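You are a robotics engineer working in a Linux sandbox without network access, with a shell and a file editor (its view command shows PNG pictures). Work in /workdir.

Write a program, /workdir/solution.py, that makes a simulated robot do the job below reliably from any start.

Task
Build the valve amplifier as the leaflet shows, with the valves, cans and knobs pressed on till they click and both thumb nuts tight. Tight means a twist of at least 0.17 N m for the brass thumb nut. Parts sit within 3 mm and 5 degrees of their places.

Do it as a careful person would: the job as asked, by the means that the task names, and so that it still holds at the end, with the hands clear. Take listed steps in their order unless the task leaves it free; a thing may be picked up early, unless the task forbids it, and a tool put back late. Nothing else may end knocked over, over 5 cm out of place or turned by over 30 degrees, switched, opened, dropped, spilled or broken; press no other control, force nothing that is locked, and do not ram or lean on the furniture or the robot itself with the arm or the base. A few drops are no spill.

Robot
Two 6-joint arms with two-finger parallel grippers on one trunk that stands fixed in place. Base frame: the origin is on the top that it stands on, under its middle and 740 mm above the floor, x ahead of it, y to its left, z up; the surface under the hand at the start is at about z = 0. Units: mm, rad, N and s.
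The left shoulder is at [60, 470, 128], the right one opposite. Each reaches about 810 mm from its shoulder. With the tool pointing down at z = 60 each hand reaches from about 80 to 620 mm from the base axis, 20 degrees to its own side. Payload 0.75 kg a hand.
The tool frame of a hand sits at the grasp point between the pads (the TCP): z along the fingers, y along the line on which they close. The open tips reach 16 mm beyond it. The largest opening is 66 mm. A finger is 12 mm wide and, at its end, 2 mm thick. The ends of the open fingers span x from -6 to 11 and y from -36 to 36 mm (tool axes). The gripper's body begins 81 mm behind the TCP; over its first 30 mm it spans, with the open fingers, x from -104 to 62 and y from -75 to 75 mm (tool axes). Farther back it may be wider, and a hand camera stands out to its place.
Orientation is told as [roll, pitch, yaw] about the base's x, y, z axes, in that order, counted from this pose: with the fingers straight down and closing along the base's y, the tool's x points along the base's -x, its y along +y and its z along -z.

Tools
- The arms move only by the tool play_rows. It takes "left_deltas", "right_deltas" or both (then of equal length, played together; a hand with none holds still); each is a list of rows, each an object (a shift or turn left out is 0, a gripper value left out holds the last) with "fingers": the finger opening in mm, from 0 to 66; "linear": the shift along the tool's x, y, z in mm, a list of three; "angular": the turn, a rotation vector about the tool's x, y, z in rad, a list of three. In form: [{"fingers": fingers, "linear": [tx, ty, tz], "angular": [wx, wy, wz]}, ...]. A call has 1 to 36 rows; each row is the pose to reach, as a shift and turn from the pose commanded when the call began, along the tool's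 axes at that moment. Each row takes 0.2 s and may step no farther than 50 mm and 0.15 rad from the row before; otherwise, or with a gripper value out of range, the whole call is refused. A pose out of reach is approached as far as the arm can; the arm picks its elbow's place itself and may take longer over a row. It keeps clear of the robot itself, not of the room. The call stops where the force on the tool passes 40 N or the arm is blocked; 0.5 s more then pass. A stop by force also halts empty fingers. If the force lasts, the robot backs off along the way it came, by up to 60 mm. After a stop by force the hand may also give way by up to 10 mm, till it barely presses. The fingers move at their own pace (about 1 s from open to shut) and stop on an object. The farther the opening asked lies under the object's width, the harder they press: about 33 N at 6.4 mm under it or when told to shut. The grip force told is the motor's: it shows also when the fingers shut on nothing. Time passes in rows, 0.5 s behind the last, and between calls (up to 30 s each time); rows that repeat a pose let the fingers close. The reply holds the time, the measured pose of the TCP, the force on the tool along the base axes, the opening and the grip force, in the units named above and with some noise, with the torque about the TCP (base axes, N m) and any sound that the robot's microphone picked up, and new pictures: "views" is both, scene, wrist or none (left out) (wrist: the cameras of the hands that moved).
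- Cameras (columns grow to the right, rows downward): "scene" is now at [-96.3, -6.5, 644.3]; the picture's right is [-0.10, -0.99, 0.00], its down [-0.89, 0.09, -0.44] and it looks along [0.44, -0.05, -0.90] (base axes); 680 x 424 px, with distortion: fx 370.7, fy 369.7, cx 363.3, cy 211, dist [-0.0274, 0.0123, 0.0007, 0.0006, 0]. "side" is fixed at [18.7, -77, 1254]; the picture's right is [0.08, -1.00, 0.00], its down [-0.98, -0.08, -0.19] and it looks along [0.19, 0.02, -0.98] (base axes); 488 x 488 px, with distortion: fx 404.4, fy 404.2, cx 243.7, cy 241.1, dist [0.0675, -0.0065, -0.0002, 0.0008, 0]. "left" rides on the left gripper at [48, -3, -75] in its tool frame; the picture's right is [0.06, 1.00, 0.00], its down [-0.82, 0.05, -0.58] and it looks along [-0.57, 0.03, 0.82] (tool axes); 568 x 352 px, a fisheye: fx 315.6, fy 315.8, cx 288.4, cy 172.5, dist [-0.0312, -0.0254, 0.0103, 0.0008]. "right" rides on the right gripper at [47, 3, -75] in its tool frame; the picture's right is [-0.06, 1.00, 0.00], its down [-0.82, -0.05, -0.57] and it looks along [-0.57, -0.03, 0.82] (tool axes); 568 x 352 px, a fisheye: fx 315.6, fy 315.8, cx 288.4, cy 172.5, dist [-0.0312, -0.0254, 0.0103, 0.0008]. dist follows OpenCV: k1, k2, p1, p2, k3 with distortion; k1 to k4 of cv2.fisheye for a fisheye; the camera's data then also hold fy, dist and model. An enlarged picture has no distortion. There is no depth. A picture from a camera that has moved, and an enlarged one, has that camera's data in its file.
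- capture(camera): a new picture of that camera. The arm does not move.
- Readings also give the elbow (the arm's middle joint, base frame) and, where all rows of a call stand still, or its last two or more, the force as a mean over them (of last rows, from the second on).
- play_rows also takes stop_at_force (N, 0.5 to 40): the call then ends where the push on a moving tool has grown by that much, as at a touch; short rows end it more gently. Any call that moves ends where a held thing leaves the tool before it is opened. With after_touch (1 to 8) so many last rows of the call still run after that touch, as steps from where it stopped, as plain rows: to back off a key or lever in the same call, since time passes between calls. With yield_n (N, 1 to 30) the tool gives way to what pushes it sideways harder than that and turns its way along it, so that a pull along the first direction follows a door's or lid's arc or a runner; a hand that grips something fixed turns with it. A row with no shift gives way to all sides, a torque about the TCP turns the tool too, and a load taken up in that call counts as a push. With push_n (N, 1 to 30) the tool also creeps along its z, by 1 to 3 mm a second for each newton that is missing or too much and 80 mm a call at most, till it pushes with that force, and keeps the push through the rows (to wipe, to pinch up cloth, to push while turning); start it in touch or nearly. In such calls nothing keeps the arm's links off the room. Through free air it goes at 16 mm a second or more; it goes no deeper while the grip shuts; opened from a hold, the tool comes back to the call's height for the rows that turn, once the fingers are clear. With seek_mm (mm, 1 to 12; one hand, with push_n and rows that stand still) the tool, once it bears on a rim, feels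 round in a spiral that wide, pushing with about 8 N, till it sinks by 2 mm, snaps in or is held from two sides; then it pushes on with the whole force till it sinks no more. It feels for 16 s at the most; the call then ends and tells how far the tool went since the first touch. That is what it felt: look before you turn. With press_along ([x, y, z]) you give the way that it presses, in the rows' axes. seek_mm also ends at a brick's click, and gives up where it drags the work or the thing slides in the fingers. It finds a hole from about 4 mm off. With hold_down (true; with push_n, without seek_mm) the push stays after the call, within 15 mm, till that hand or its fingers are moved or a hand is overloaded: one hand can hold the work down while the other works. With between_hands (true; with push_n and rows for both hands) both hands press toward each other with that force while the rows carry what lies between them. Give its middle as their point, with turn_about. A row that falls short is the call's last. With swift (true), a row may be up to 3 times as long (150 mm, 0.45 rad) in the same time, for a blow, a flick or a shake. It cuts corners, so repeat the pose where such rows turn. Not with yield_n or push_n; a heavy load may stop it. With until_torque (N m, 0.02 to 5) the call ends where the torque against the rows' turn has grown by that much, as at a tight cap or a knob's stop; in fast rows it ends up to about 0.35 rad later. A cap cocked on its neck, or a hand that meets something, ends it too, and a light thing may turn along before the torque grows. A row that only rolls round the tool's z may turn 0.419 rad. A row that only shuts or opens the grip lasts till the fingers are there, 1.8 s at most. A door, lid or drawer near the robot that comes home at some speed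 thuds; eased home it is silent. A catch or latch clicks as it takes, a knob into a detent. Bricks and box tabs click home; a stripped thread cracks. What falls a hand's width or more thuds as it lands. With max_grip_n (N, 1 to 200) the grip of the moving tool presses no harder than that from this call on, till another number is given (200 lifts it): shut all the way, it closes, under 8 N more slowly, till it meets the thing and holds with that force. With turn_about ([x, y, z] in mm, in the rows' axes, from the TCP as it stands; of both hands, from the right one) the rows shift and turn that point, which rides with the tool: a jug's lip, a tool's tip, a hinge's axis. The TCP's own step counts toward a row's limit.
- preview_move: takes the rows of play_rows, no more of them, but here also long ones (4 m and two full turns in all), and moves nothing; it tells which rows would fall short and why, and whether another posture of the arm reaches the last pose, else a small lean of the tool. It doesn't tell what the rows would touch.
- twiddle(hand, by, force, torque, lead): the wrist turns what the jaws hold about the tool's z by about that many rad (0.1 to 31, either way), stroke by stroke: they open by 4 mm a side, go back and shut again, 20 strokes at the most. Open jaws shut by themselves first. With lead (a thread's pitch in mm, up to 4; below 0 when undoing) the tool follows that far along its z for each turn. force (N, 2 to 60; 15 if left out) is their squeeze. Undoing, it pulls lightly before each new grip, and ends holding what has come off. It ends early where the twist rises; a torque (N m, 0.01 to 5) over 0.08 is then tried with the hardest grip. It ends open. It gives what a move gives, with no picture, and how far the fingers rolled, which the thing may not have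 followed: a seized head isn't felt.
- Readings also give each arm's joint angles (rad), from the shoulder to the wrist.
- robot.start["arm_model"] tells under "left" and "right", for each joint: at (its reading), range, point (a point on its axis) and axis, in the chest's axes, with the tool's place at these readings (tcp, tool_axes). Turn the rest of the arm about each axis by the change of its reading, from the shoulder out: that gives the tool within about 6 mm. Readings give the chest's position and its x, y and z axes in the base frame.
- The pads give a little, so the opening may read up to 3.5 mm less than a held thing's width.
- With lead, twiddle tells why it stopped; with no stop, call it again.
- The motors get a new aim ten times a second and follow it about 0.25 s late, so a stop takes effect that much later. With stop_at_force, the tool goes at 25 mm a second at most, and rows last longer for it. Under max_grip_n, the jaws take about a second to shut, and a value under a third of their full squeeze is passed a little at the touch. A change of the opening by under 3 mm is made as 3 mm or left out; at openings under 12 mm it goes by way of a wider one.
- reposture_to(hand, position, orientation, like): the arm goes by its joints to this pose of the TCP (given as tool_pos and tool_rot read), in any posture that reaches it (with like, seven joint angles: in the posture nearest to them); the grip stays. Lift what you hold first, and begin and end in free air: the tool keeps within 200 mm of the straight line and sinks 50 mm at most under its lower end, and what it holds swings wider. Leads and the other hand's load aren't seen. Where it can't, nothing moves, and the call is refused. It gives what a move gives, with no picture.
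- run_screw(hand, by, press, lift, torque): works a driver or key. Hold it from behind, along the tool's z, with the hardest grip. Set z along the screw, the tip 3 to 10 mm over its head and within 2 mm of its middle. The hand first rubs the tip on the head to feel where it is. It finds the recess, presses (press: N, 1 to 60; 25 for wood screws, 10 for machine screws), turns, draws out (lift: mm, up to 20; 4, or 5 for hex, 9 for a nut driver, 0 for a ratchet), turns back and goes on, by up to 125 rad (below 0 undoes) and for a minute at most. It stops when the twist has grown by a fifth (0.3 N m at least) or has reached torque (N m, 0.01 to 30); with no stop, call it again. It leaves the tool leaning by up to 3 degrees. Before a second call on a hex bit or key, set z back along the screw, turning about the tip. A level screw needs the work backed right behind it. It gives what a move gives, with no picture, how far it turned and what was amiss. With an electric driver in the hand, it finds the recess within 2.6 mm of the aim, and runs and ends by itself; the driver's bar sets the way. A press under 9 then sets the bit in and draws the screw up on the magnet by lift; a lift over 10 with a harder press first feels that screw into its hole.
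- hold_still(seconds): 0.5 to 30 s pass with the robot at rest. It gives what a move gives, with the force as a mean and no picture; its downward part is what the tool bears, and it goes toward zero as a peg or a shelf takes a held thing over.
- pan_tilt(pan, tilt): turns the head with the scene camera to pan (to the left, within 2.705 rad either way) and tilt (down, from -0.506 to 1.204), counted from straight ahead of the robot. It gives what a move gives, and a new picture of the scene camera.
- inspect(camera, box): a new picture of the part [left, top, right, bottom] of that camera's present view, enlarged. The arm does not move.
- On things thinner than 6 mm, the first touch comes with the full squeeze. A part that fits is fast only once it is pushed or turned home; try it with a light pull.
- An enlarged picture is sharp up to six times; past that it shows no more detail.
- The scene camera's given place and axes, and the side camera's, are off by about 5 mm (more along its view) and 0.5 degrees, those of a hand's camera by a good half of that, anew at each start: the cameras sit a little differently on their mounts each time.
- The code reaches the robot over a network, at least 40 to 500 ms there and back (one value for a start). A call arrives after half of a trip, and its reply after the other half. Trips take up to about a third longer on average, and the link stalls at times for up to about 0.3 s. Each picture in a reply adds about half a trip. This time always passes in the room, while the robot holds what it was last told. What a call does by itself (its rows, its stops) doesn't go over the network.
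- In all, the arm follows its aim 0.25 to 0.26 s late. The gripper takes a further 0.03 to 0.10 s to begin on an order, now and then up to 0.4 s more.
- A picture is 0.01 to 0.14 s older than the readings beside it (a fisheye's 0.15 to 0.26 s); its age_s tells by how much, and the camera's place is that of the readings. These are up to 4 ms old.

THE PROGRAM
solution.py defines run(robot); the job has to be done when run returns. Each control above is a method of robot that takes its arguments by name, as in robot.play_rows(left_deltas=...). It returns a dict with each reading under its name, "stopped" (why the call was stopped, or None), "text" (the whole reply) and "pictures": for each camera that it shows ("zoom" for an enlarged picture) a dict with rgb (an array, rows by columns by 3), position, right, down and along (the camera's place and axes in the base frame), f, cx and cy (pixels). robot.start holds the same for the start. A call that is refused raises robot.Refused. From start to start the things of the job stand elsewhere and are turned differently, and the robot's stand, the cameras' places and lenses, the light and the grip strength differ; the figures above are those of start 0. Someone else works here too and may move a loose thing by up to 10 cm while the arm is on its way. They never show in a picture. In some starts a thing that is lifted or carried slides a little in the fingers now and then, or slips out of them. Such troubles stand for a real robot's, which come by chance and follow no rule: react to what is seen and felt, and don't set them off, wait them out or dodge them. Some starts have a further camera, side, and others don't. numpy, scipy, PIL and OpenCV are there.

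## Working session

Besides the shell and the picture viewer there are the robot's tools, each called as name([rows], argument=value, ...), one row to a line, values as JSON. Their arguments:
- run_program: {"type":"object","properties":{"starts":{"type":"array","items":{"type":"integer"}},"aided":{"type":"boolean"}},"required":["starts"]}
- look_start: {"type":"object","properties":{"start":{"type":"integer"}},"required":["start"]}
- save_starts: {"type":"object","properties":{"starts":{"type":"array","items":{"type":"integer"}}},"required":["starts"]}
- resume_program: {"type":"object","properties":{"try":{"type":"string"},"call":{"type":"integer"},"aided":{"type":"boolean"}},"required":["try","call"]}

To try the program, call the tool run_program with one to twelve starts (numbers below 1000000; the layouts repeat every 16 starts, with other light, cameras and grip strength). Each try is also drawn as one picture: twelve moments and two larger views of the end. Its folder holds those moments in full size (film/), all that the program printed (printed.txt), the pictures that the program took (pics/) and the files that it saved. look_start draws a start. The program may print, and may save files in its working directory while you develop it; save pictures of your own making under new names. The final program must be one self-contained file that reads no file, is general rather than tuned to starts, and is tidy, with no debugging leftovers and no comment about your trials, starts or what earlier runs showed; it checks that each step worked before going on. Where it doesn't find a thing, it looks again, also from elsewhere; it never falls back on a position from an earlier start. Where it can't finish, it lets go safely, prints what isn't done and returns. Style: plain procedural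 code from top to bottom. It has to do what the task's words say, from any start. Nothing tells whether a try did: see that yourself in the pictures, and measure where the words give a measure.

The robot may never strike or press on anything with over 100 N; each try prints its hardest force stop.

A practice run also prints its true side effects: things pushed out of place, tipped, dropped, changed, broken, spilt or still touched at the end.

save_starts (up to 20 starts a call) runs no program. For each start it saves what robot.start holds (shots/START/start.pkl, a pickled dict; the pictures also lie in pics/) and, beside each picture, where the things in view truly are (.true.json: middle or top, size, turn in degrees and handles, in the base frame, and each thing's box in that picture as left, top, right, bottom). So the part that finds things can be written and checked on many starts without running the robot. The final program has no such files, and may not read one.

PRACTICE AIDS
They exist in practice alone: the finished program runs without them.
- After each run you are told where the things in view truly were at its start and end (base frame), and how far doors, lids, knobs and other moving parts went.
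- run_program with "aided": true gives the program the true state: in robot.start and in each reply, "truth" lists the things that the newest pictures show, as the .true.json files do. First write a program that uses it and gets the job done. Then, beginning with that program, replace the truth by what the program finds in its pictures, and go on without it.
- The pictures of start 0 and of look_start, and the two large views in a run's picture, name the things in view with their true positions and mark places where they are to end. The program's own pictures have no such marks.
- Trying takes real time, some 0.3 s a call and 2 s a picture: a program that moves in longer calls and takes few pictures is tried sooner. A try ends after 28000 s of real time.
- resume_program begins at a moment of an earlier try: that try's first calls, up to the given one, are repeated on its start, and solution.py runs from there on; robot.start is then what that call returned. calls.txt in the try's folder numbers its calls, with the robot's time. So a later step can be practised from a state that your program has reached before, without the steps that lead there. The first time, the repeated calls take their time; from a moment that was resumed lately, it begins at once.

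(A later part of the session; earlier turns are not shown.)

```bash
cd /workdir && cat src/50*.py src/55*.py
```

```text
# ---------------------------------------------------------------- calibration

def dark_spots(view, scale):
    """Round dark spots on a light ground, as rows of column, row and diameter in mm."""
    grey = view.rgb.astype(np.float32).mean(-1)
    kernel = cv2.getStructuringElement(cv2.MORPH_ELLIPSE, (int(14 * scale) | 1,) * 2)
    ground = cv2.morphologyEx(cv2.GaussianBlur(grey, (0, 0), 0.7), cv2.MORPH_CLOSE, kernel)
    depth = 1 - grey / np.maximum(ground, 1)
    labels, _ = ndimage.label((depth > 0.28) & (ground > 0.5 * np.percentile(grey, 95)))
    spots = []
    for label, box in enumerate(ndimage.find_objects(labels), 1):
        box = tuple(slice(max(0, side.start - 2), side.stop + 2) for side in box)
        inside = labels[box] == label
        area = inside.sum()
        if area < 3:
            continue
        narrow, wide = np.linalg.eigvalsh(np.cov(np.nonzero(inside)) + np.eye(2) / 12)
        if wide < 4 * narrow and (area < 12 or area > 0.85 * 4 * np.pi * np.sqrt(narrow * wide)):
            row, column = ndimage.center_of_mass(np.clip(depth[box] - 0.12, 0, 0.3) * ndimage.binary_dilation(inside))
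            spots.append((column + box[1].start, row + box[0].start, 2 * np.sqrt(area / np.pi) / scale))
    return np.array(spots).reshape(-1, 3)


def match_sockets(view, spots):
    """The chassis's pose as this view has it, and which spots are which sockets' bores."""
    bores = spots[(spots[:, 2] > 5) & (spots[:, 2] < 14), :2]
    seen = on_level(view, bores, SOCKET_Z) @ (1, 1j, 0)
    pattern = SOCKETS @ (1, 1j, 0)
    best = (4.2, None)
    for a, b in ((0, 3), (0, 6), (3, 4), (1, 6), (2, 4)):
        factors = (seen[:, None] - seen) / (pattern[a] - pattern[b])
        for i, j in zip(*np.nonzero(abs(abs(factors) - 1) < 0.2)):
            placed = seen[j] + factors[i, j] * (pattern - pattern[b])
            gaps = abs(placed[:, None] - seen)
            score = np.exp(-(gaps.min(1) / 9) ** 2).sum()
            if score > best[0]:
                best = (score, (gaps, seen[j] - factors[i, j] * pattern[b], np.angle(factors[i, j])))
    if best[1] is None:
        raise Trouble("the chassis's sockets were not seen")
    gaps, middle, yaw = best[1]
    near = gaps.min(1) < 9
    return shift(middle.real, middle.imag) @ turn(Z, yaw), SOCKETS[near], bores[gaps.argmin(1)[near]]


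def sight_chassis(view):
    """The camera's true pose, from the dots on the empty chassis, with the dots and their pixels."""
    scale = pixels_per_mm(view, apply(S.chassis, SOCKETS.mean(0)))
    spots = dark_spots(view, scale)
    _, points, pixels = match_sockets(view, spots)
    small = spots[spots[:, 2] < 5, :2]
    change = np.zeros(6)

    def misses(v):
        seen = project(view, apply(S.chassis, points), view.pose @ from_vector(v))
        return np.concatenate([(seen - pixels).ravel() / 0.3, v[:3] / 20, v[3:] / 0.08])

    for allowed in (2.5, 1.5, 0.7, None):
        change = least_squares(misses, change, loss="soft_l1", x_scale="jac").x
        if allowed is None:
            return view.pose @ from_vector(change), apply(S.chassis, points), pixels
        gaps = length(project(view, apply(S.chassis, DOTS), view.pose @ from_vector(change))[:, None] - small)
        near = gaps.min(1, initial=np.inf) < allowed * scale
        if near.sum() < 25:
            raise Trouble("too few of the chassis's dots were seen")
        points, pixels = DOTS[near], small[gaps.argmin(1)[near]]


# How far the joints' zeros, the arm's base and the camera's mount may be off.
ERROR_SIZES = np.array([0.07] * 6 + [10, 10, 5, 0.01, 0.01, 0.001] + [3, 3, 3, 0.005, 0.005, 0.005])


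def set_errors(hand, errors):
    arm = S.arms[hand]
    arm.offsets = errors[:6]
    arm.base = shift(*SHOULDER[hand]) @ from_vector(errors[6:12]) @ inverse(shift(*SHOULDER[hand]))
    arm.mount = arm.given_mount @ from_vector(errors[12:])


def fit_arm(hand, sightings):
    """Fit the arm's errors to its camera's views of the chassis; gives the typical miss in mm."""
    def misses(scaled):
        set_errors(hand, scaled * ERROR_SIZES)
        return np.concatenate([(project(view, points, camera_pose(hand, view.given)) - pixels).ravel()
                               / pixels_per_mm(view, points[0]) / 0.15 for view, points, pixels in sightings] + [scaled])

    result = least_squares(misses, np.zeros(len(ERROR_SIZES)), diff_step=1e-4, max_nfev=15)
    return 0.15 * np.sqrt(np.mean(misses(result.x) ** 2))


def calibration_postures(hand, count):
    """Postures, high above the table, whose views of the chassis tell most about the arm's errors."""
    random = np.random.default_rng(0)
    middle = apply(S.chassis, (0, 0, SOCKET_Z))
    tries = 4000
    cameras = (shift(*middle) @ turn(Z, random.uniform(-np.pi, np.pi, tries)) @ turn(Y, random.uniform(0, 0.9, tries))
               @ shift(z=random.uniform(220, 450, tries)) @ DOWN @ turn(Z, random.uniform(-np.pi, np.pi, tries))
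               @ turn(X, -0.17))
    tools = cameras @ inverse(S.arms[hand].mount)
    postures = motors_for(hand, tools)
    body = apply(tools, cube((-20, 0, -60), (85, 75, 80)))
    safe = (body[..., 2].min(1) > 170) & (body[..., 0].max(1) < 500) & (length(body[..., :2]).min(1) > 170)
    postures = postures[safe & (joint_room(postures) > 0.08) & (abs(postures[:, 3]) < 1.4)][:150]
    marks = apply(S.chassis, SOCKETS)

    def directions(errors):
        set_errors(hand, errors)
        local = apply(inverse(tool_pose(hand, postures) @ S.arms[hand].mount), marks)
        return (local[..., :2] / local[..., 2:]).reshape(len(postures), -1) / 2e-4

    slopes = np.stack([directions(e) - directions(-e) for e in np.diag(ERROR_SIZES * 0.01)], -1) / 0.02
    set_errors(hand, 0 * ERROR_SIZES)
    gains, known, chosen = np.swapaxes(slopes, 1, 2) @ slopes, np.eye(len(ERROR_SIZES)), []
    for _ in range(min(count, len(postures))):
        chosen.append(np.linalg.slogdet(known + gains)[1].argmax())
        known, gains[chosen[-1]] = known + gains[chosen[-1]], 0
    return sorted(postures[chosen], key=lambda q: q[5])


def plate_colour(view):
    """The colour that a camera gives the chassis's plate; all other colours are judged against it."""
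    marks = apply(S.chassis, [(x, y, PLATE_Z) for x in range(-100, 101, 5) for y in (-87, -47, 23)])
    return np.median(view.rgb[nearest_pixel(view.rgb, project(view, marks))], 0)


def calibrate_arm(hand):
    sightings, miss = [], np.inf
    for posture in calibration_postures(hand, 9):
        try:
            travel(hand, posture)
            view = look(hand, apply(S.chassis, cube((0, -5, 47), (125, 105, 7))))
            sightings.append((view, *sight_chassis(view)[1:]))
        except Trouble:
            continue
        S.arms[hand].mount_readings.append(inverse(read_pose(hand)) @ view.given)
        S.arms[hand].given_mount = from_vector(to_vector(np.array(S.arms[hand].mount_readings)).mean(0))
        miss = fit_arm(hand, sightings)
    park(hand)
    note("calibrated", hand, len(sightings), miss, np.degrees(S.arms[hand].offsets), to_vector(S.arms[hand].base))  # dev
    if len(sightings) < 6 or miss > 0.5:
        raise Trouble(f"the {hand} arm could not be calibrated")
    for view, _, _ in sightings:
        view.pose = camera_pose(hand, view.given)
    S.white[hand] = np.median([plate_colour(view) for view, _, _ in sightings], 0)


def calibrate():
    """Find the chassis, then bring the scene camera and both arms into line with it."""
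    S.scene_pose = given_pose(act("pan_tilt", pan=-0.1, tilt=0.98)["pictures"][SCENE])
    view = panorama(WORK_AREA)
    S.chassis = match_sockets(view, dark_spots(view, pixels_per_mm(view, (300, -100, 50))))[0]
    view = look(SCENE, apply(S.chassis, cube((0, -5, 47), (110, 95, 7))))
    S.scene_pose = view.pose = sight_chassis(view)[0]
    S.white = {SCENE: plate_colour(view)}
    for hand in (RIGHT, LEFT):
        calibrate_arm(hand)


# ---------------------------------------------------------------- finding the parts

LEAFLET = [piece(cube((0, 0, LEAFLET_SLANT / 2), (0, LEAFLET_HALF, LEAFLET_SLANT / 2)), PAPER)]
TABLE_LOW, TABLE_HIGH = np.array([20, -620]), np.array([720, 440])
ANY_FACE, ANY_TILT = np.linspace(0, np.pi, 3), np.linspace(0, np.pi, 13)
WIDE_OPEN = 66.0


def colours_at(view, points):
    pixels = np.float32(project(view, points))
    return np.float32(cv2.remap(view.rgb, pixels[..., 0], pixels[..., 1], cv2.INTER_LINEAR) / S.white[view.camera])


def lowest(kind, poses):
    return apply(poses, kind.corners)[..., 2].min(-1)


def middle_of(kind, pose):
    return apply(pose, (0, 0, kind.height / 2))


def attitudes(kind, tilts):
    """Poses of a part at these angles from upright, each with its mark over the origin and its lowest point level with it."""
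    poses = []
    for tilt in tilts[tilts < kind.most_tilt + 0.01]:
        headings = max(round(36 * np.sin(tilt)), 1) if kind.is_round else 120 if kind is GUARD else 28
        for spin in (0, np.pi / 2) if kind is TRANSFORMER and np.sin(tilt) > 0.01 else (0,):
            poses += list(turn(Z, around(headings)) @ turn(Y, tilt) @ turn(Z, spin))
    poses = np.array(poses)
    return shift(*-apply(poses, kind.mark).T[:2], -lowest(kind, poses)) @ poses


def outside_chassis(point):
    return (abs(apply(inverse(S.chassis), point)[:2]) - CHASSIS_HALF).max()


def levels_near(point, step):
    """The heights at which a fallen part may have come to rest here."""
    outside = outside_chassis(point)
    return np.arange(PLATE_Z if outside < -25 else 0, 135 if outside < 25 else 35, step)


def patches(views, box, detail):
    return [p for p in (patch(view, box, detail) for view in views) if p]


def fit_resting(views, kind, pose):
    """The part at rest that these views show near a pose; one view cannot tell its height or slope.

    Its score tells how clear its edges are, its evidence also how many of them there are."""
    middle, free = middle_of(kind, pose), 0.1 if len(views) == 1 else 1.0
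    slope = (0.01 if abs(pose[2, 2]) > 0.999 else 0.2) * free
    close = patches(views, apply(pose, cube((0, 0, kind.height / 2), (*kind.half + 20, kind.height / 2 + 20))), 4.0)
    fitted, scores = refine(close, kind.shape, pose, shift(*middle), (10, 10, 5 * free ** 2, slope, slope, 0.3))
    if kind.is_round:
        fitted = fitted @ turn(Z, -to_vector(inverse(pose) @ fitted)[5])
    evidence = (scores - 0.2) @ [outline(view, kind.shape, fitted).weights.sum() for view in close]
    return Record(kind=kind, pose=fitted, score=scores.sum() / len(views), evidence=evidence)


def look_alikes(kind, pose):
    """The other poses in which a part fills much the same space."""
    turns = [frame(axes, 0) for axes in Rotation.create_group("O").as_matrix()] if kind is TRANSFORMER else [DOWN]
    return [pose @ shift(z=kind.height / 2) @ other @ shift(z=-kind.height / 2) for other in turns if other[1, :3].sum() > 0]


def guesses(views, kind, mark_at, reach, tilts, levels):
    """Roughly fitting poses, with their scores, of a part whose mark the first view shows within reach of a point."""
    pixel, size = project(views[0], mark_at), length(kind.corners - kind.mark).max() + reach + 6
    ends = on_level(views[0], pixel, min(levels)), on_level(views[0], pixel, max(levels) + kind.height)
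    wide = patches(views, np.concatenate([cube(end, (size, size, 0)) for end in ends]), 1.3)
    offsets = grid((-reach, -reach), (reach, reach), 2.0 if reach < 20 else 2.5).reshape(-1, 3)
    tried = []
    for rest in attitudes(kind, tilts) if wide else ():
        height = apply(rest, kind.mark)[2]
        centres = np.array([on_level(views[0], pixel, level + height) for level in levels]) - (0, 0, height)
        shifts = (centres[:, None] + offsets).reshape(-1, 3)
        scores = sum(rough_scores(view, kind.shape, shift(*centres.mean(0)) @ rest, shifts - centres.mean(0)) for view in wide)
        tried.append((scores.max(), shift(*shifts[scores.argmax()]) @ rest))
    return sorted(tried, key=lambda t: -t[0])


def signs(view, sign, size, z):
    """The points at height z where a colour or a set of rings shows best."""
    points = grid(TABLE_LOW, TABLE_HIGH, 1.0, z)
    rgb = cv2.GaussianBlur(colours_at(view, points), (0, 0), 0.8)
    if isinstance(sign, tuple):
        along_x, along_y = np.gradient(rgb.mean(-1))
        votes = 0
        for c, s, _ in circle(1, 0, around(24)).astype(np.float32):
            edge = np.maximum(abs(along_x * c + along_y * s) - abs(along_y * c - along_x * s) - 0.002, 0)
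            for radius in sign:
                votes = votes + np.roll(edge / (edge + 0.01), (-round(radius * c), -round(radius * s)), (0, 1))
        votes = votes / (24 * len(sign))
    else:
        votes = cv2.GaussianBlur(likeness(tint_of(rgb), sign) * rgb.any(-1), (0, 0), 0.4 * size)
    peaks = (votes == ndimage.maximum_filter(votes, 19)) & (votes > 0.15)
    return points[peaks][np.argsort(-votes[peaks])]


def behind_fixtures(view, points):
    """Which of these points are seen on the chassis, the leaflet or the robot rather than on the table."""
    pixels = project(view, points)
    hidden = distance(on_level(view, pixels, PLATE_Z), fixed_solids()) < -4
    covers = [apply(S.chassis @ seat, part_points(kind)) for kind, seat in S.fitted]
    for cover in covers + ([] if S.leaflet is None else [apply(S.leaflet, LEAFLET[0].points)]):
        hidden |= within(pixels, silhouette(view, cover), 4.0)
    return hidden


def overlap(view, a, b):
    """Whether two finds are seen in much the same place."""
    return any(within(project(view, apply(p.pose, [p.kind.mark, (0, 0, p.kind.height / 2)])),
                      silhouette(view, apply(q.pose, part_points(q.kind))), 3.0).any() for p, q in ((a, b), (b, a)))


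def distinct(view, parts):
    """These finds, the best first, without those that repeat a better one."""
    kept = []
    for part in sorted(parts, key=lambda p: -p.score):
        if not any(overlap(view, part, other) for other in kept):
            kept.append(part)
    return kept


def is_free(kind, pose):
    """Whether a part could be here, going by what has been fitted."""
    fitted = [part_solid(other, S.chassis @ seat) for other, seat in S.fitted if not (other.plugs_in and kind in (SHIELD, GUARD))]
    return distance(middle_of(kind, pose)[None], fitted)[0] > 0


def finds(view, kind, rough):
    """The parts that these rough guesses turn out to be. Places where a closer look showed none count for less."""
    rough = [pose for _, pose in sorted(rough, key=lambda g: -g[0]) if is_free(kind, pose)]
    parts = [fit_resting([view], kind, pose) for pose in rough[:20]]
    for part in parts:
        part.score -= 0.08 * sum(length((middle_of(kind, part.pose) - place)[:2]) < 25 for name, place in S.mistaken if name == kind.name)
    return distinct(view, [part for part in parts if part.score > 0.25])


def detect(view, kind):
    """The parts of a kind that stand or lie on the table in their usual way."""
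    level = GUARD_REST_Z if kind is GUARD else 0.0
    tilts = ANY_FACE[:2 if kind.height > 3 * kind.half[0] else 1]
    reach = 4 if isinstance(kind.sign, tuple) else 2 * round(0.35 * kind.half.max()) + 4
    marks = signs(view, kind.sign, kind.half.min(), level + kind.mark[2])
    marks = marks[~behind_fixtures(view, marks)][:18]
    return finds(view, kind, [guess for at in marks for guess in guesses([view], kind, at, reach, tilts, [level])[:3]])


def detect_fallen(view, kind, spot):
    """The parts of a kind round a spot, whichever way they lie and on whatever."""
    colour = kind.shape[0].colour
    marks = (grid(spot[:2] - 80, spot[:2] + 80, 40, spot[2] + 10).reshape(-1, 3) if colour == GREY
             else signs(view, colour, kind.half.min(), spot[2] + 15)[:10])
    return finds(view, kind, [guess for at in marks for guess in guesses([view], kind, at, 20, ANY_TILT, levels_near(at, 28))[:4]])


def find_leaflet(view):
    """The frame of the leaflet's foot, with z running up the sheet; None where none is seen."""
    wide = patch(view, cube((600, -100, 100), (180, 480, 100)), 0.45)
    offsets = grid((-100, -48), (100, 48), 4.0).reshape(-1, 3)
    tried = []
    for y, yaw in itertools.product(range(-300, 200, 100), np.arange(-0.15, 0.16, 0.025)):
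        pose = shift(540, y) @ turn(Z, yaw) @ turn(Y, LEAFLET_LEAN)
        scores = rough_scores(wide, LEAFLET, pose, offsets)
        tried.append((scores.max(), shift(*offsets[scores.argmax()]) @ pose))
    score, pose = max(tried, key=lambda t: t[0])
    note("leaflet", score, pose[:2, 3], heading(pose[:2, 0]))  # dev
    return pose if score > 0.3 else None


def known(kind):
    return [part for part in S.loose if part.kind is kind]


def still_to_fit(kind):
    return sum(other is kind for other, _ in STEPS[len(S.fitted):])


def forget(part):
    S.loose = [other for other in S.loose if other is not part]


def survey():
    """Look over the whole table for the loose parts; those that are hidden from the head are kept as they were."""
    for hand in (LEFT, RIGHT):
        park(hand)
    view = panorama(WORK_AREA)
    S.table_tint = np.median(tint_of(colours_at(view, grid((100, -500), (520, 330), 10))), (0, 1))
    if S.leaflet is None:
        S.leaflet = find_leaflet(view)
    hidden = [part for part in S.loose if behind_fixtures(view, apply(part.pose, part_points(part.kind))).any()]
    S.loose = [part for kind in KINDS if still_to_fit(kind) for part in
               distinct(view, detect(view, kind) + [old for old in hidden if old.kind is kind])[:still_to_fit(kind)]]
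    note("survey", [(p.kind.name[:9], middle_of(p.kind, p.pose).round().astype(int).tolist(), round(float(p.score), 2)) for p in S.loose])  # dev


def viewpoint(hand, point, slant, far, solids, across=(0, 0, 0)):
    """Motor angles from which the hand's camera sees a point at about this slant, if possible from across a direction."""
    random, tries = np.random.default_rng(S.attempts), 2500
    slants = abs(slant + random.normal(0, 0.25, tries))
    cameras = (shift(*point) @ turn(Z, random.uniform(-np.pi, np.pi, tries)) @ turn(Y, slants) @ shift(z=far) @ DOWN
               @ turn(Z, random.uniform(-np.pi, np.pi, tries)))
    tools = cameras @ turn(X, -0.17) @ inverse(S.arms[hand].mount)
    motors = motors_for(hand, tools)
    usable = joint_room(motors) > 0.03
    ways, tools, motors = -cameras[usable, :3, 2], tools[usable], motors[usable]
    sight = distance(point + ways[:, None] * np.arange(21, far, 12.0)[:, None], solids).min(-1)
    room = room_for_hand(tools, WIDE_OPEN, solids)
    cost = (1.5 * abs(slants[usable] - slant) + 0.5 * abs(ways @ across) + 0.05 * abs(motors - S.arms[hand].goal).sum(1)
            + 0.03 * np.maximum(18 - sight, 0))
    if not (room > 22).any():
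        raise Trouble(f"the {hand} hand has no room to look at the place")
    return motors[np.where(room > 22, cost, np.inf).argmin()]


def look_from(hand, motors):
    park(other_than(hand))
    travel(hand, motors, fingers=WIDE_OPEN)
    set_fingers(hand, WIDE_OPEN)


def look_at_part(camera, kind, pose, margin=22):
    points = apply(pose, part_points(kind))
    return look(camera, np.concatenate([points + step for step in cube((0, 0, 0), (margin, margin, 0))[::2]]))


def examine(hand, part):
    """Look at a loose part from above and from the side, and bring its pose up to date; where it is gone, forget it."""
    kind, middle, views = part.kind, middle_of(part.kind, part.pose), []
    for slant in (0, 0.7):
        look_from(hand, viewpoint(hand, middle, slant, 190 + 0.8 * kind.half.max(), obstacles(part), part.pose[:3, 2] * (1, 1, 0)))
        views.append(look_at_part(hand, kind, part.pose, 35))
    fits, mark = [fit_resting(views, kind, part.pose)], apply(part.pose, kind.mark)
    for reach, tilts, levels, count in ((14, ANY_FACE, [lowest(kind, part.pose)], 4), (20, ANY_TILT, levels_near(middle, 11), 12)):
        fits += [fit_resting(views, kind, pose) for _, pose in guesses(views, kind, mark, reach, tilts, levels)[:count]]
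        best = max(fits, key=lambda fit: (is_free(kind, fit.pose), fit.evidence))
        if best.score > 0.42:
            break
    best = max([best] + [fit_resting(views, kind, pose) for pose in look_alikes(kind, best.pose)], key=lambda fit: fit.evidence)
    note("examined", kind.name, best.score, best.evidence, len(fits), middle_of(kind, best.pose), middle_of(kind, best.pose) - middle, best.pose[:3, 2]); seen("examine", views, kind, best.pose)  # dev
    if best.score < 0.3 or not is_free(kind, best.pose):
        forget(part)
        S.mistaken.append((kind.name, middle))
        raise Trouble(f"the {kind.name} is not where it was thought to be")
    part.pose, part.score = best.pose, best.score
    return views


def nearer_hand(point):
    return LEFT if point[1] > -30 else RIGHT


def confirm(part):
    """Examine a part with the nearer hand, or else the other one. Tells whether it is there."""
    nearer = nearer_hand(part.pose[:3, 3])
    for hand in (nearer, other_than(nearer)):
        if any(other is part for other in S.loose):
            with contextlib.suppress(Trouble):
                return bool(examine(hand, part))
    return False


def search(kind):
    """Look for one more part with the hands' cameras: first round the place where it was lost, then all over the table."""
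    spots = np.concatenate([S.lost_at[None] * (1, 1, 0), grid((100, -560), (660, 420), 140).reshape(-1, 3)])
    away = length((spots - S.lost_at)[:, :2])
    for slant, index in sorted(itertools.product((0, 0.5), range(len(spots))), key=lambda v: away[v[1]] + 400 * v[0]):
        spot = spots[index] + (0, 0, levels_near(spots[index], 28)[0])
        hand = nearer_hand(spot)
        with contextlib.suppress(Trouble):
            look_from(hand, viewpoint(hand, spot, slant, 330, obstacles()))
            view = look(hand, cube(spot, (105, 105, 0)))
            parts = detect_fallen(view, kind, spot) if away[index] < 220 else detect(view, kind)
            note("search", spot, slant, [(middle_of(kind, p.pose).round().tolist(), round(float(p.score), 2)) for p in parts]); seen("search", [view], kind, parts[0].pose if parts else shift(*spot))  # dev
            for part in [part for part in parts if not any(overlap(view, part, other) for other in known(kind))][:2]:
                S.loose.append(part)
                if confirm(part):
                    return
                forget(part)
    raise Hopeless(f"the {kind.name} was not found anywhere")


def find_again(kind):
    """Make sure where all loose parts of a kind are."""
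    survey()
    for part in known(kind):
        confirm(part)
    while len(known(kind)) < still_to_fit(kind):
        search(kind)
```

```bash
cd /workdir && cat src/60*.py
```

```text
# ---------------------------------------------------------------- picking up

FIT, PASS, MOVE = "to fit it", "to hand it over", "to move it"
BACK_OFF = 45.0
DETOUR = 22.0  # what putting a part down and taking it anew costs, in mm of room for the fingers


def not_table(view, points):
    """Which of these points a view shows in another colour than the table's."""
    off = tint_of(cv2.GaussianBlur(colours_at(view, points), (0, 0), 0.8)) - S.table_tint
    return (length(off[..., :2]) > 0.17) | (off[..., 2] < -0.9) | (off[..., 2] > 0.35)


def clutter_round(view, part):
    """Points of whatever lies round a part, from a view from above."""
    middle = middle_of(part.kind, part.pose)[:2]
    points = grid(middle - 70, middle + 70, 2.0, 18)
    pixels = project(view, points)
    taken = not_table(view, points) & colours_at(view, points).any(-1)
    for cover in [apply(part.pose, p.points) for p in part.kind.shape] + view.hidden_by:
        taken &= ~within(pixels.reshape(-1, 2), silhouette(view, cover), -3.5 * pixels_per_mm(view, points[35, 35])).reshape(taken.shape)
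    return points[ndimage.binary_opening(taken)]


def grips(heights, turns, leans, offsets=(0,), flips=(0,)):
    """Tool poses in a part's frame: at a height, from a side, leaning from its axis, and held back."""
    height, side, lean, offset, flip = np.array(list(itertools.product(heights, turns, leans, offsets, flips))).T
    return shift(z=height) @ turn(Z, side) @ turn(Y, lean) @ shift(z=offset) @ DOWN @ turn(Z, flip)


def lean_of(tools):
    """How far each tool is from pointing straight down."""
    return np.arccos(-tools[..., 2, 2].clip(-1, 1))


def width_at(kind, grip):
    if not kind.is_round:
        return 2 * kind.half[abs(grip[..., :2, 1]).argmax(-1)]
    return np.where(grip[..., 2, 3] < 34, 2 * kind.half[0], kind.width)


def reach_for(hand, tools, back=BACK_OFF):
    return np.minimum(joint_room(motors_for(hand, tools)), joint_room(motors_for(hand, tools @ shift(z=-back))))


def seat_turns(kind, seat):
    """The poses, all equally right, that a part may have in its seat."""
    return S.chassis @ seat @ turn(Z, around(36 if kind.is_round else 2))


def reach_at_seat(hand, tools, kind, seat):
    above = shift(z=entry_depth(kind, seat) + 20) @ tools
    return np.minimum(joint_room(motors_for(hand, tools)), joint_room(motors_for(hand, above)))


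def top_grips(hand, kind, seat):
    """The grips from above, each with its cost in mm of room; infinite where it cannot fit the part."""
    if kind is GUARD:
        choices = (grips([kind.grip], around(2), (0, 0.13, -0.13))[:, None] @ turn(X, np.linspace(-0.12, 0.12, 7))).reshape(-1, 4, 4)
    else:
        choices = grips([kind.grip], around(24 if kind.is_round else 4), (0, 0.13, -0.13, 0.26, -0.26, 0.39, -0.39))
    if seat is None:
        return choices, np.full(len(choices), np.inf)
    reach = reach_at_seat(hand, seat_turns(kind, seat)[:, None] @ choices, kind, seat).max(0)
    fits = (reach > 0) & ((lean_of(choices) < 0.01) | (kind is not NUT))
    return choices, np.where(fits, 20 * lean_of(choices) + 40 * np.maximum(0.3 - reach, 0), np.inf)


def fitting_hand(kind, seat):
    return min((RIGHT, LEFT), key=lambda hand: top_grips(hand, kind, seat)[1].min())


def side_grips(hand, kind, pose, seat):
    """The grips that can only move a part, turn it over or hand it on, with their uses and costs."""
    heights = np.arange(21, kind.height - 14, 5.0) if kind.plugs_in else {max(kind.height - 16, 9.5), max(kind.height / 2, 9.5)}
    sides = heading(pose[2, :2]) + around(32) if kind.is_round else around(4)
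    choices = grips(heights, sides, (0.8, 0.95, 1.17, 1.37, np.pi / 2, 1.77, 1.97, 2.2, 2.35), (6, 10), (0, np.pi))
    lean, height = lean_of(choices), choices[:, 2, 3]
    cost = 6 * lean_of(pose @ choices)
    if not kind.plugs_in:
        return choices, np.full(len(choices), MOVE), cost + DETOUR * np.where(lean < 1, 1, 2)
    passes = (height < kind.height - 41) & (lean > 1.3) & (hand == LEFT and seat is not None)
    return choices, np.where(passes, PASS, MOVE), cost + 5 * abs(np.cos(lean)) + np.where(passes, 0.05 * height, DETOUR)


def grip_choices(hand, kind, pose, seat):
    """The grips that this hand can reach, each with what it is good for and what it costs in mm of room."""
    choices, cost = top_grips(hand, kind, seat)
    uses = np.where(np.isfinite(cost), FIT, MOVE)
    cost = np.where(uses == FIT, cost, DETOUR * (3 if kind.plugs_in else 1) + 20 * lean_of(choices))
    if kind is not GUARD and (kind.plugs_in or pose[2, 2] < 0.97):
        choices, uses, cost = map(np.concatenate, zip((choices, uses, cost), side_grips(hand, kind, pose, seat)))
    tools = pose @ choices
    usable = (lean_of(tools) < 1.05) & (abs(tools[:, 2, 1]) < 0.6) & (reach_for(hand, tools) > 0)
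    return choices[usable], uses[usable], cost[usable]


def clear_of_robot(hand, tool):
    """Ask the robot whether its own body leaves room for a grip and for the way into it."""
    for pose in (tool, tool @ shift(z=-BACK_OFF)):
        closer = shift(*4 * unit(SHOULDER[hand] - pose[:3, 3]) * (1, 1, 0)) @ pose
        rows = rows_to(hand, links(hand, motors_for(hand, closer[None]))[2])
        if "no clear posture" in act("preview_move", **{hand + "_deltas": rows})["text"]:
            return False
    return True


def choose_grip(hand, part, seat, clutter=(), checked=False):
    """The best grip for this hand, with its use, its worth and how wide the fingers may open."""
    choices, uses, cost = grip_choices(hand, part.kind, part.pose, seat)
    if not len(choices):
        return Record(hand=hand, worth=-np.inf, room=-np.inf)
    tools, widths, solids = part.pose @ choices, width_at(part.kind, choices), obstacles(part)
    reach, (room, gap) = reach_for(hand, tools), np.zeros((2, len(choices)))
    for width in np.unique(widths):
        alike = widths == width
        fingers = apply(tools[alike], finger_points(width + 8).reshape(-1, 3))
        beside = cKDTree(clutter[:, :2]).query(fingers[..., :2], distance_upper_bound=20)[0] if len(clutter) else 20
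        room[alike] = np.minimum(room_for_hand(tools[alike], width + 8, solids), 20 * (fingers[..., 2].min(1) - 1.5))
        gap[alike] = np.minimum(room[alike], np.maximum(beside - 3, fingers[..., 2] - 30).min(1))
    for tried in S.tried_grips:
        cost = cost + 15 * np.exp(-(length(to_vector(inverse(tried) @ tools) / (20, 20, 20, 0.4, 0.4, 0.4))) ** 2)
    worth = (np.minimum(gap, 7) + 1.5 * np.minimum(gap, 0) + 3 * np.minimum(room, 0) - cost - 20 * np.maximum(0.25 - reach, 0)
             - 0.3 * abs(motors_for(hand, tools) - S.arms[hand].goal).sum(1))
    ranked = np.argsort(-worth)[:30]
    best = next((index for index in ranked if not checked or clear_of_robot(hand, tools[index])), ranked[0])
    note("  grip", hand, uses[best], choices[best][2, 3], "lean", lean_of(choices[best]), lean_of(tools[best]), "room", room[best], gap[best], gap.max(), "cost", cost[best], "reach", reach[best], len(clutter)) if checked else 0  # dev
    return Record(hand=hand, pose=choices[best], use=uses[best], worth=worth[best], room=room[best],
                  opening=min(widths[best] + 8 + np.clip(2 * gap[best] - 4, 0, 8), WIDE_OPEN))


def grips_well(hand, held):
    return -5 < opening(hand) - width_at(held.kind, inverse(held.pose)) < 3


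def check_grip(hand):
    held = S.arms[hand].held
    if opening(hand) < 8:
        lose_hold(hand)
    if not grips_well(hand, held):
        raise Trouble(f"the {hand} hand does not hold the {held.kind.name} as it should")


def close_on(hand, kind, pose, use):
    set_fingers(hand, 0)
    held = Record(kind=kind, pose=inverse(tool_now(hand)) @ pose, use=use, tries=0)
    note("closed", hand, opening(hand), held.pose[:3, 3])  # dev
    if not grips_well(hand, held):
        raise Trouble(f"the {hand} hand did not get hold of the {kind.name}")
    S.arms[hand].held = held


def measure_held(hand):
    """Find, with the hand's camera and the head's, how the part lies between the fingers: it may have slid or swung."""
    check_grip(hand)
    held, tool = S.arms[hand].held, tool_now(hand)
    kind = held.kind
    views = [look_at_part(camera, kind, tool @ held.pose, 18) for camera in (hand, SCENE)]
    box = apply(tool @ held.pose, cube((0, 0, kind.height / 2), (*kind.half + 24, kind.height / 2 + 20)))
    wide, close = patches(views, box, 1.3), patches(views, box, 4.0)
    centred = shift(y=-middle_of(kind, held.pose)[1]) @ held.pose
    slides = grid((-12, -12), (12, 18), 1.5).reshape(-1, 3)[:, [0, 2, 1]] @ tool[:3, :3].T
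    tried = []
    for swing in np.arange(-0.5, 0.51, 0.05):
        swung = tool @ turn(Y, swing) @ centred
        scores = sum(rough_scores(view, kind.shape, swung, slides) for view in wide).reshape(17, 21)
        for index in np.flatnonzero(scores == ndimage.maximum_filter(scores, 3)):
            tried.append((scores.flat[index] * (1 - 0.2 * abs(swing)), shift(*slides[index]) @ swung))
    starts = [tool @ centred] + [pose for _, pose in sorted(tried, key=lambda t: -t[0])[:16]]
    fits = [refine(close, kind.shape, start, tool, (3, 0.5, 3, 0.005, 0.08, 0.005)) for start in starts]
    pose, scores = fits[np.argmax([scores.sum() * (1 if index else 1.06) for index, (_, scores) in enumerate(fits)])]
    note("held", hand, scores, to_vector(inverse(tool) @ pose @ inverse(held.pose)), [round(float(f[1].mean()), 2) for f in fits[:5]]); seen("held", views, kind, pose)  # dev
    if scores.max() < 0.25:
        raise Trouble(f"the {kind.name} cannot be made out in the {hand} hand")
    held.pose = inverse(tool) @ pose


def pick(hand, part, seat):
    """Pick a loose part up."""
    kind = part.kind
    views = examine(hand, part)
    plan = choose_grip(hand, part, seat, clutter_round(views[0], part), checked=True)
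    if plan.room < -5:
        raise Trouble(f"there is no room to grip the {kind.name}")
    S.tried_grips.append(part.pose @ plan.pose)
    approach(hand, part.pose @ plan.pose @ shift(z=-BACK_OFF))
    views.append(look_at_part(hand, kind, part.pose))
    before = part.pose  # dev
    part.pose = fit_resting(views, kind, part.pose).pose
    score = fit_resting(views[-1:], kind, part.pose).score
    note("last look", score, middle_of(kind, part.pose) - middle_of(kind, before)); seen("last", views[-1:], kind, part.pose)  # dev
    if score < 0.25:
        raise Trouble(f"the {kind.name} has been moved")
    set_fingers(hand, plan.opening)
    slide(hand, part.pose @ plan.pose @ shift(z=-BACK_OFF + 8))
    if not reach_in(hand, part.pose @ plan.pose):
        raise Trouble(f"the fingers met something before they were round the {kind.name}")
    close_on(hand, kind, part.pose, plan.use)
    forget(part)
    S.tried_grips = []
    lift(hand, BACK_OFF)
    check_grip(hand)


def lift(hand, height):
    """Raise the hand straight up, as far as it reaches."""
    ends = shift(z=np.linspace(height, 0, 6)) @ tool_goal(hand)
    slide(hand, ends[(joint_room(motors_for(hand, ends)) > -0.1).argmax()])


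def meeting_poses(held, seat):
    """Tool poses of both hands for passing a part from the left hand to the right one's fitting grip."""
    choices, cost = top_grips(RIGHT, held.kind, seat)
    choices = choices[cost <= cost.min() + 1]
    giver = hand_solids(inverse(held.pose), opening(LEFT) + 14)
    taker = np.concatenate([finger_points(held.kind.width + 14).reshape(-1, 3), BODY])
    gaps = distance(apply(choices, taker), giver).min(-1)
    random, tries = np.random.default_rng(S.attempts), 3000
    chosen = random.choice(np.argsort(-np.minimum(gaps, 12))[:10], tries)
    lefts = (shift(*random.uniform((240, -40, 70), (420, 180, 190), (tries, 3)).T) @ turn(Z, random.normal(np.pi / 2, 0.6, tries))
             @ turn(Y, random.uniform(0.3, 1.3, tries)) @ DOWN @ turn(Z, random.uniform(-np.pi, np.pi, tries)))
    rights = lefts @ held.pose @ choices[chosen]
    reach = np.minimum(reach_for(LEFT, lefts), reach_for(RIGHT, rights, BACK_OFF + 40))
    lefts, rights, gaps, reach = (values[reach > 0.05] for values in (lefts, rights, gaps[chosen], reach))
    room = np.minimum.reduce([room_on_the_way(LEFT, lefts, obstacles()),
                              *(room_for_hand(rights @ shift(z=-back), WIDE_OPEN, obstacles()) for back in (0, BACK_OFF + 40))])
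    twist = abs(motors_for(LEFT, lefts)[:, 3]) + abs(motors_for(RIGHT, rights)[:, 3])
    worth = np.minimum(room, 30) + 3 * np.minimum(gaps, 12) + 30 * np.minimum(reach, 0.3) - 0.12 * lefts[:, 2, 3] - 3 * twist
    if not len(worth) or gaps[worth.argmax()] < 2 or room[worth.argmax()] < 15:
        raise Trouble(f"the hands cannot meet over the {held.kind.name}")
    best = worth.argmax()
    note("meeting", len(worth), lefts[best][:3, 3], lefts[best][:3, 2], rights[best][:3, 2], "gap", gaps[best], "room", room[best], reach[best], twist[best])  # dev
    return lefts[best], inverse(lefts[best] @ held.pose) @ rights[best]


def hand_over(seat):
    """Pass the part from the left hand to the right one."""
    held = S.arms[LEFT].held
    for _ in range(3):
        left, grip = meeting_poses(held, seat)
        before = held.pose
        approach(LEFT, left)
        measure_held(LEFT)
        if moved(held.kind, before, held.pose) < 8:
            break
    pose = tool_now(LEFT) @ held.pose
    travel(RIGHT, motors_for(RIGHT, pose @ grip @ shift(z=-BACK_OFF - 40)), fingers=WIDE_OPEN)
    settle(RIGHT, pose @ grip @ shift(z=-BACK_OFF))
    check_grip(LEFT)
    views = [look_at_part(RIGHT, held.kind, pose)]
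    close = patches(views, cube(middle_of(held.kind, pose), held.kind.height / 2 + 15), 4.0)
    before = pose  # dev
    pose, score = refine(close, held.kind.shape, pose, pose @ grip, (2, 2, 1, 0.01, 0.01, 0.005), (3, 2, 1.5, 1, 0.7, 0.5, 0.3))
    note("right sees", score[0], to_vector(inverse(before @ grip) @ pose @ grip)); seen("meet", views, held.kind, pose)  # dev
    set_fingers(RIGHT, held.kind.width + 14)
    settle(RIGHT, pose @ grip @ shift(z=-BACK_OFF + 8))
    if not reach_in(RIGHT, pose @ grip):
        raise Trouble(f"the right hand did not get round the {held.kind.name}")
    check_grip(LEFT)
    close_on(RIGHT, held.kind, pose, FIT)
    let_go(LEFT)
    park(LEFT)


def moved(kind, before, after):
    """How far apart two poses of a part put its surface."""
    return length(apply(after, part_points(kind)) - apply(before, part_points(kind))).max()


def let_go(hand):
    """Open the fingers and draw the hand back along them."""
    S.arms[hand].held = None
    set_fingers(hand, min(opening(hand) + 12, WIDE_OPEN))
    ends = tool_goal(hand) @ shift(z=np.linspace(-BACK_OFF, 0, 6))
    slide(hand, ends[(joint_room(motors_for(hand, ends)) > -0.1).argmax()])


def free_spots(kind, hand, taker):
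    """Spots on the table that suit a part which one hand puts down and another picks up, with their worth."""
    spots = grid((90, -500), (520, 330), 5.0)
    taken = ndimage.binary_opening(not_table(panorama(WORK_AREA, 2), spots))
    free = 5.0 * ndimage.distance_transform_edt(np.pad(~taken, 1))[1:-1, 1:-1]
    free = np.minimum(free, distance(spots + (0, 0, 10), obstacles(), 200.0))
    worth = (np.minimum(free - max(kind.half.max(), kind.height / 2), 35)
             - 0.5 * np.maximum(abs(length((spots - SHOULDER[taker])[..., :2]) - 400) - 130, 0)
             - 0.5 * np.maximum(length((spots - SHOULDER[hand])[..., :2]) - 540, 0))
    order = np.argsort(-worth.ravel())[:600:8]
    return spots.reshape(-1, 3)[order], worth.ravel()[order]


def set_down(hand, seat):
    """Put the held part on a free piece of table, as near as can be to the way that it is best picked up from."""
    held = S.arms[hand].held
    kind, grip = held.kind, inverse(held.pose)
    spots, spot_worth = free_spots(kind, hand, LEFT if kind.plugs_in else fitting_hand(kind, seat))
    spin = np.pi / 2 - heading(grip[:3, 1])
    spin = spin if kind.is_round else np.pi / 2 * np.round(spin / (np.pi / 2))
    choices = []
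    for rank, tilt in enumerate((np.pi / 2, 1.2, 0.9) if kind.plugs_in else (0, np.pi / 2, np.pi)):
        rests = (turn(Z, around(12))[:, None] @ turn(Y, np.array([tilt, -tilt])) @ turn(Z, spin) @ shift(z=-kind.height / 2)).reshape(-1, 4, 4)
        places = (shift(*spots.T)[:, None] @ shift(z=-lowest(kind, rests)) @ rests).reshape(-1, 4, 4)
        reach = reach_for(hand, places @ grip)
        usable = (reach > 0) & (lean_of(places @ grip) < 1.15)
        room = room_for_hand(places[usable] @ grip, opening(hand) + 12, obstacles())
        worth = np.repeat(spot_worth, len(rests))[usable] + np.minimum(room, 20) + 40 * np.minimum(reach[usable], 0.3) - 45 * rank
        choices += zip(worth[room > 3], places[usable][room > 3])
    if not choices:
        raise Trouble(f"there is no free place to put the {kind.name} down")
    worth, place = max(choices, key=lambda c: c[0])
    note("set down", hand, middle_of(kind, place), place[:3, 2], worth, (place @ grip)[:3, 2])  # dev
    approach(hand, shift(z=BACK_OFF) @ place @ grip)
    with contextlib.suppress(Trouble):
        measure_held(hand)
    slide(hand, shift(z=-1.5 - lowest(kind, place @ grip @ held.pose)) @ place @ grip, stop_at_force=8)
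    S.loose.append(Record(kind=kind, pose=place @ grip @ held.pose, score=0.5))
    let_go(hand)


def best_plan(parts, seat):
    """Which of these parts to take, with which hand and how."""
    plans = [(choose_grip(hand, part, seat), part) for part in parts for hand in (LEFT, RIGHT)]
    plan, part = max(plans, key=lambda p: p[0].worth + 20 * p[1].score)
    if plan.worth == -np.inf:
        raise Trouble(f"the {part.kind.name} is out of reach")
    return plan, part


def standing_in_the_way(plan, part):
    """The standing parts that the hand would knock over on this grip."""
    return [other for other in S.loose if other is not part and other.pose[2, 2] > 0.9 and other.kind.height > 40
            and room_for_hand(part.pose @ plan.pose, plan.opening, [part_solid(other.kind, other.pose)]) < 1]


def holder():
    return next((hand for hand in (RIGHT, LEFT) if S.arms[hand].held), None)


def fetch(kind, seat):
    """Get a part of this kind into a hand that can fit it; tells which hand that is."""
    for _ in range(12):
        hand = holder()
        if hand is None:
            if not known(kind):
                search(kind)
            plan, part = best_plan([part for part in known(kind) if outside_chassis(part.pose[:3, 3]) < 0] or known(kind), seat)
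            in_the_way = standing_in_the_way(plan, part)
            if in_the_way:
                plan, part = best_plan(in_the_way, None)
            pick(plan.hand, part, None if in_the_way else seat)
            continue
        held = S.arms[hand].held
        held.tries += 1
        if held.use == MOVE or held.tries > 2:
            set_down(hand, seat if held.kind is kind else None)
        elif held.use == PASS:
            hand_over(seat)
        else:
            return hand
    raise Trouble(f"no good grip on the {kind.name} was had")
```

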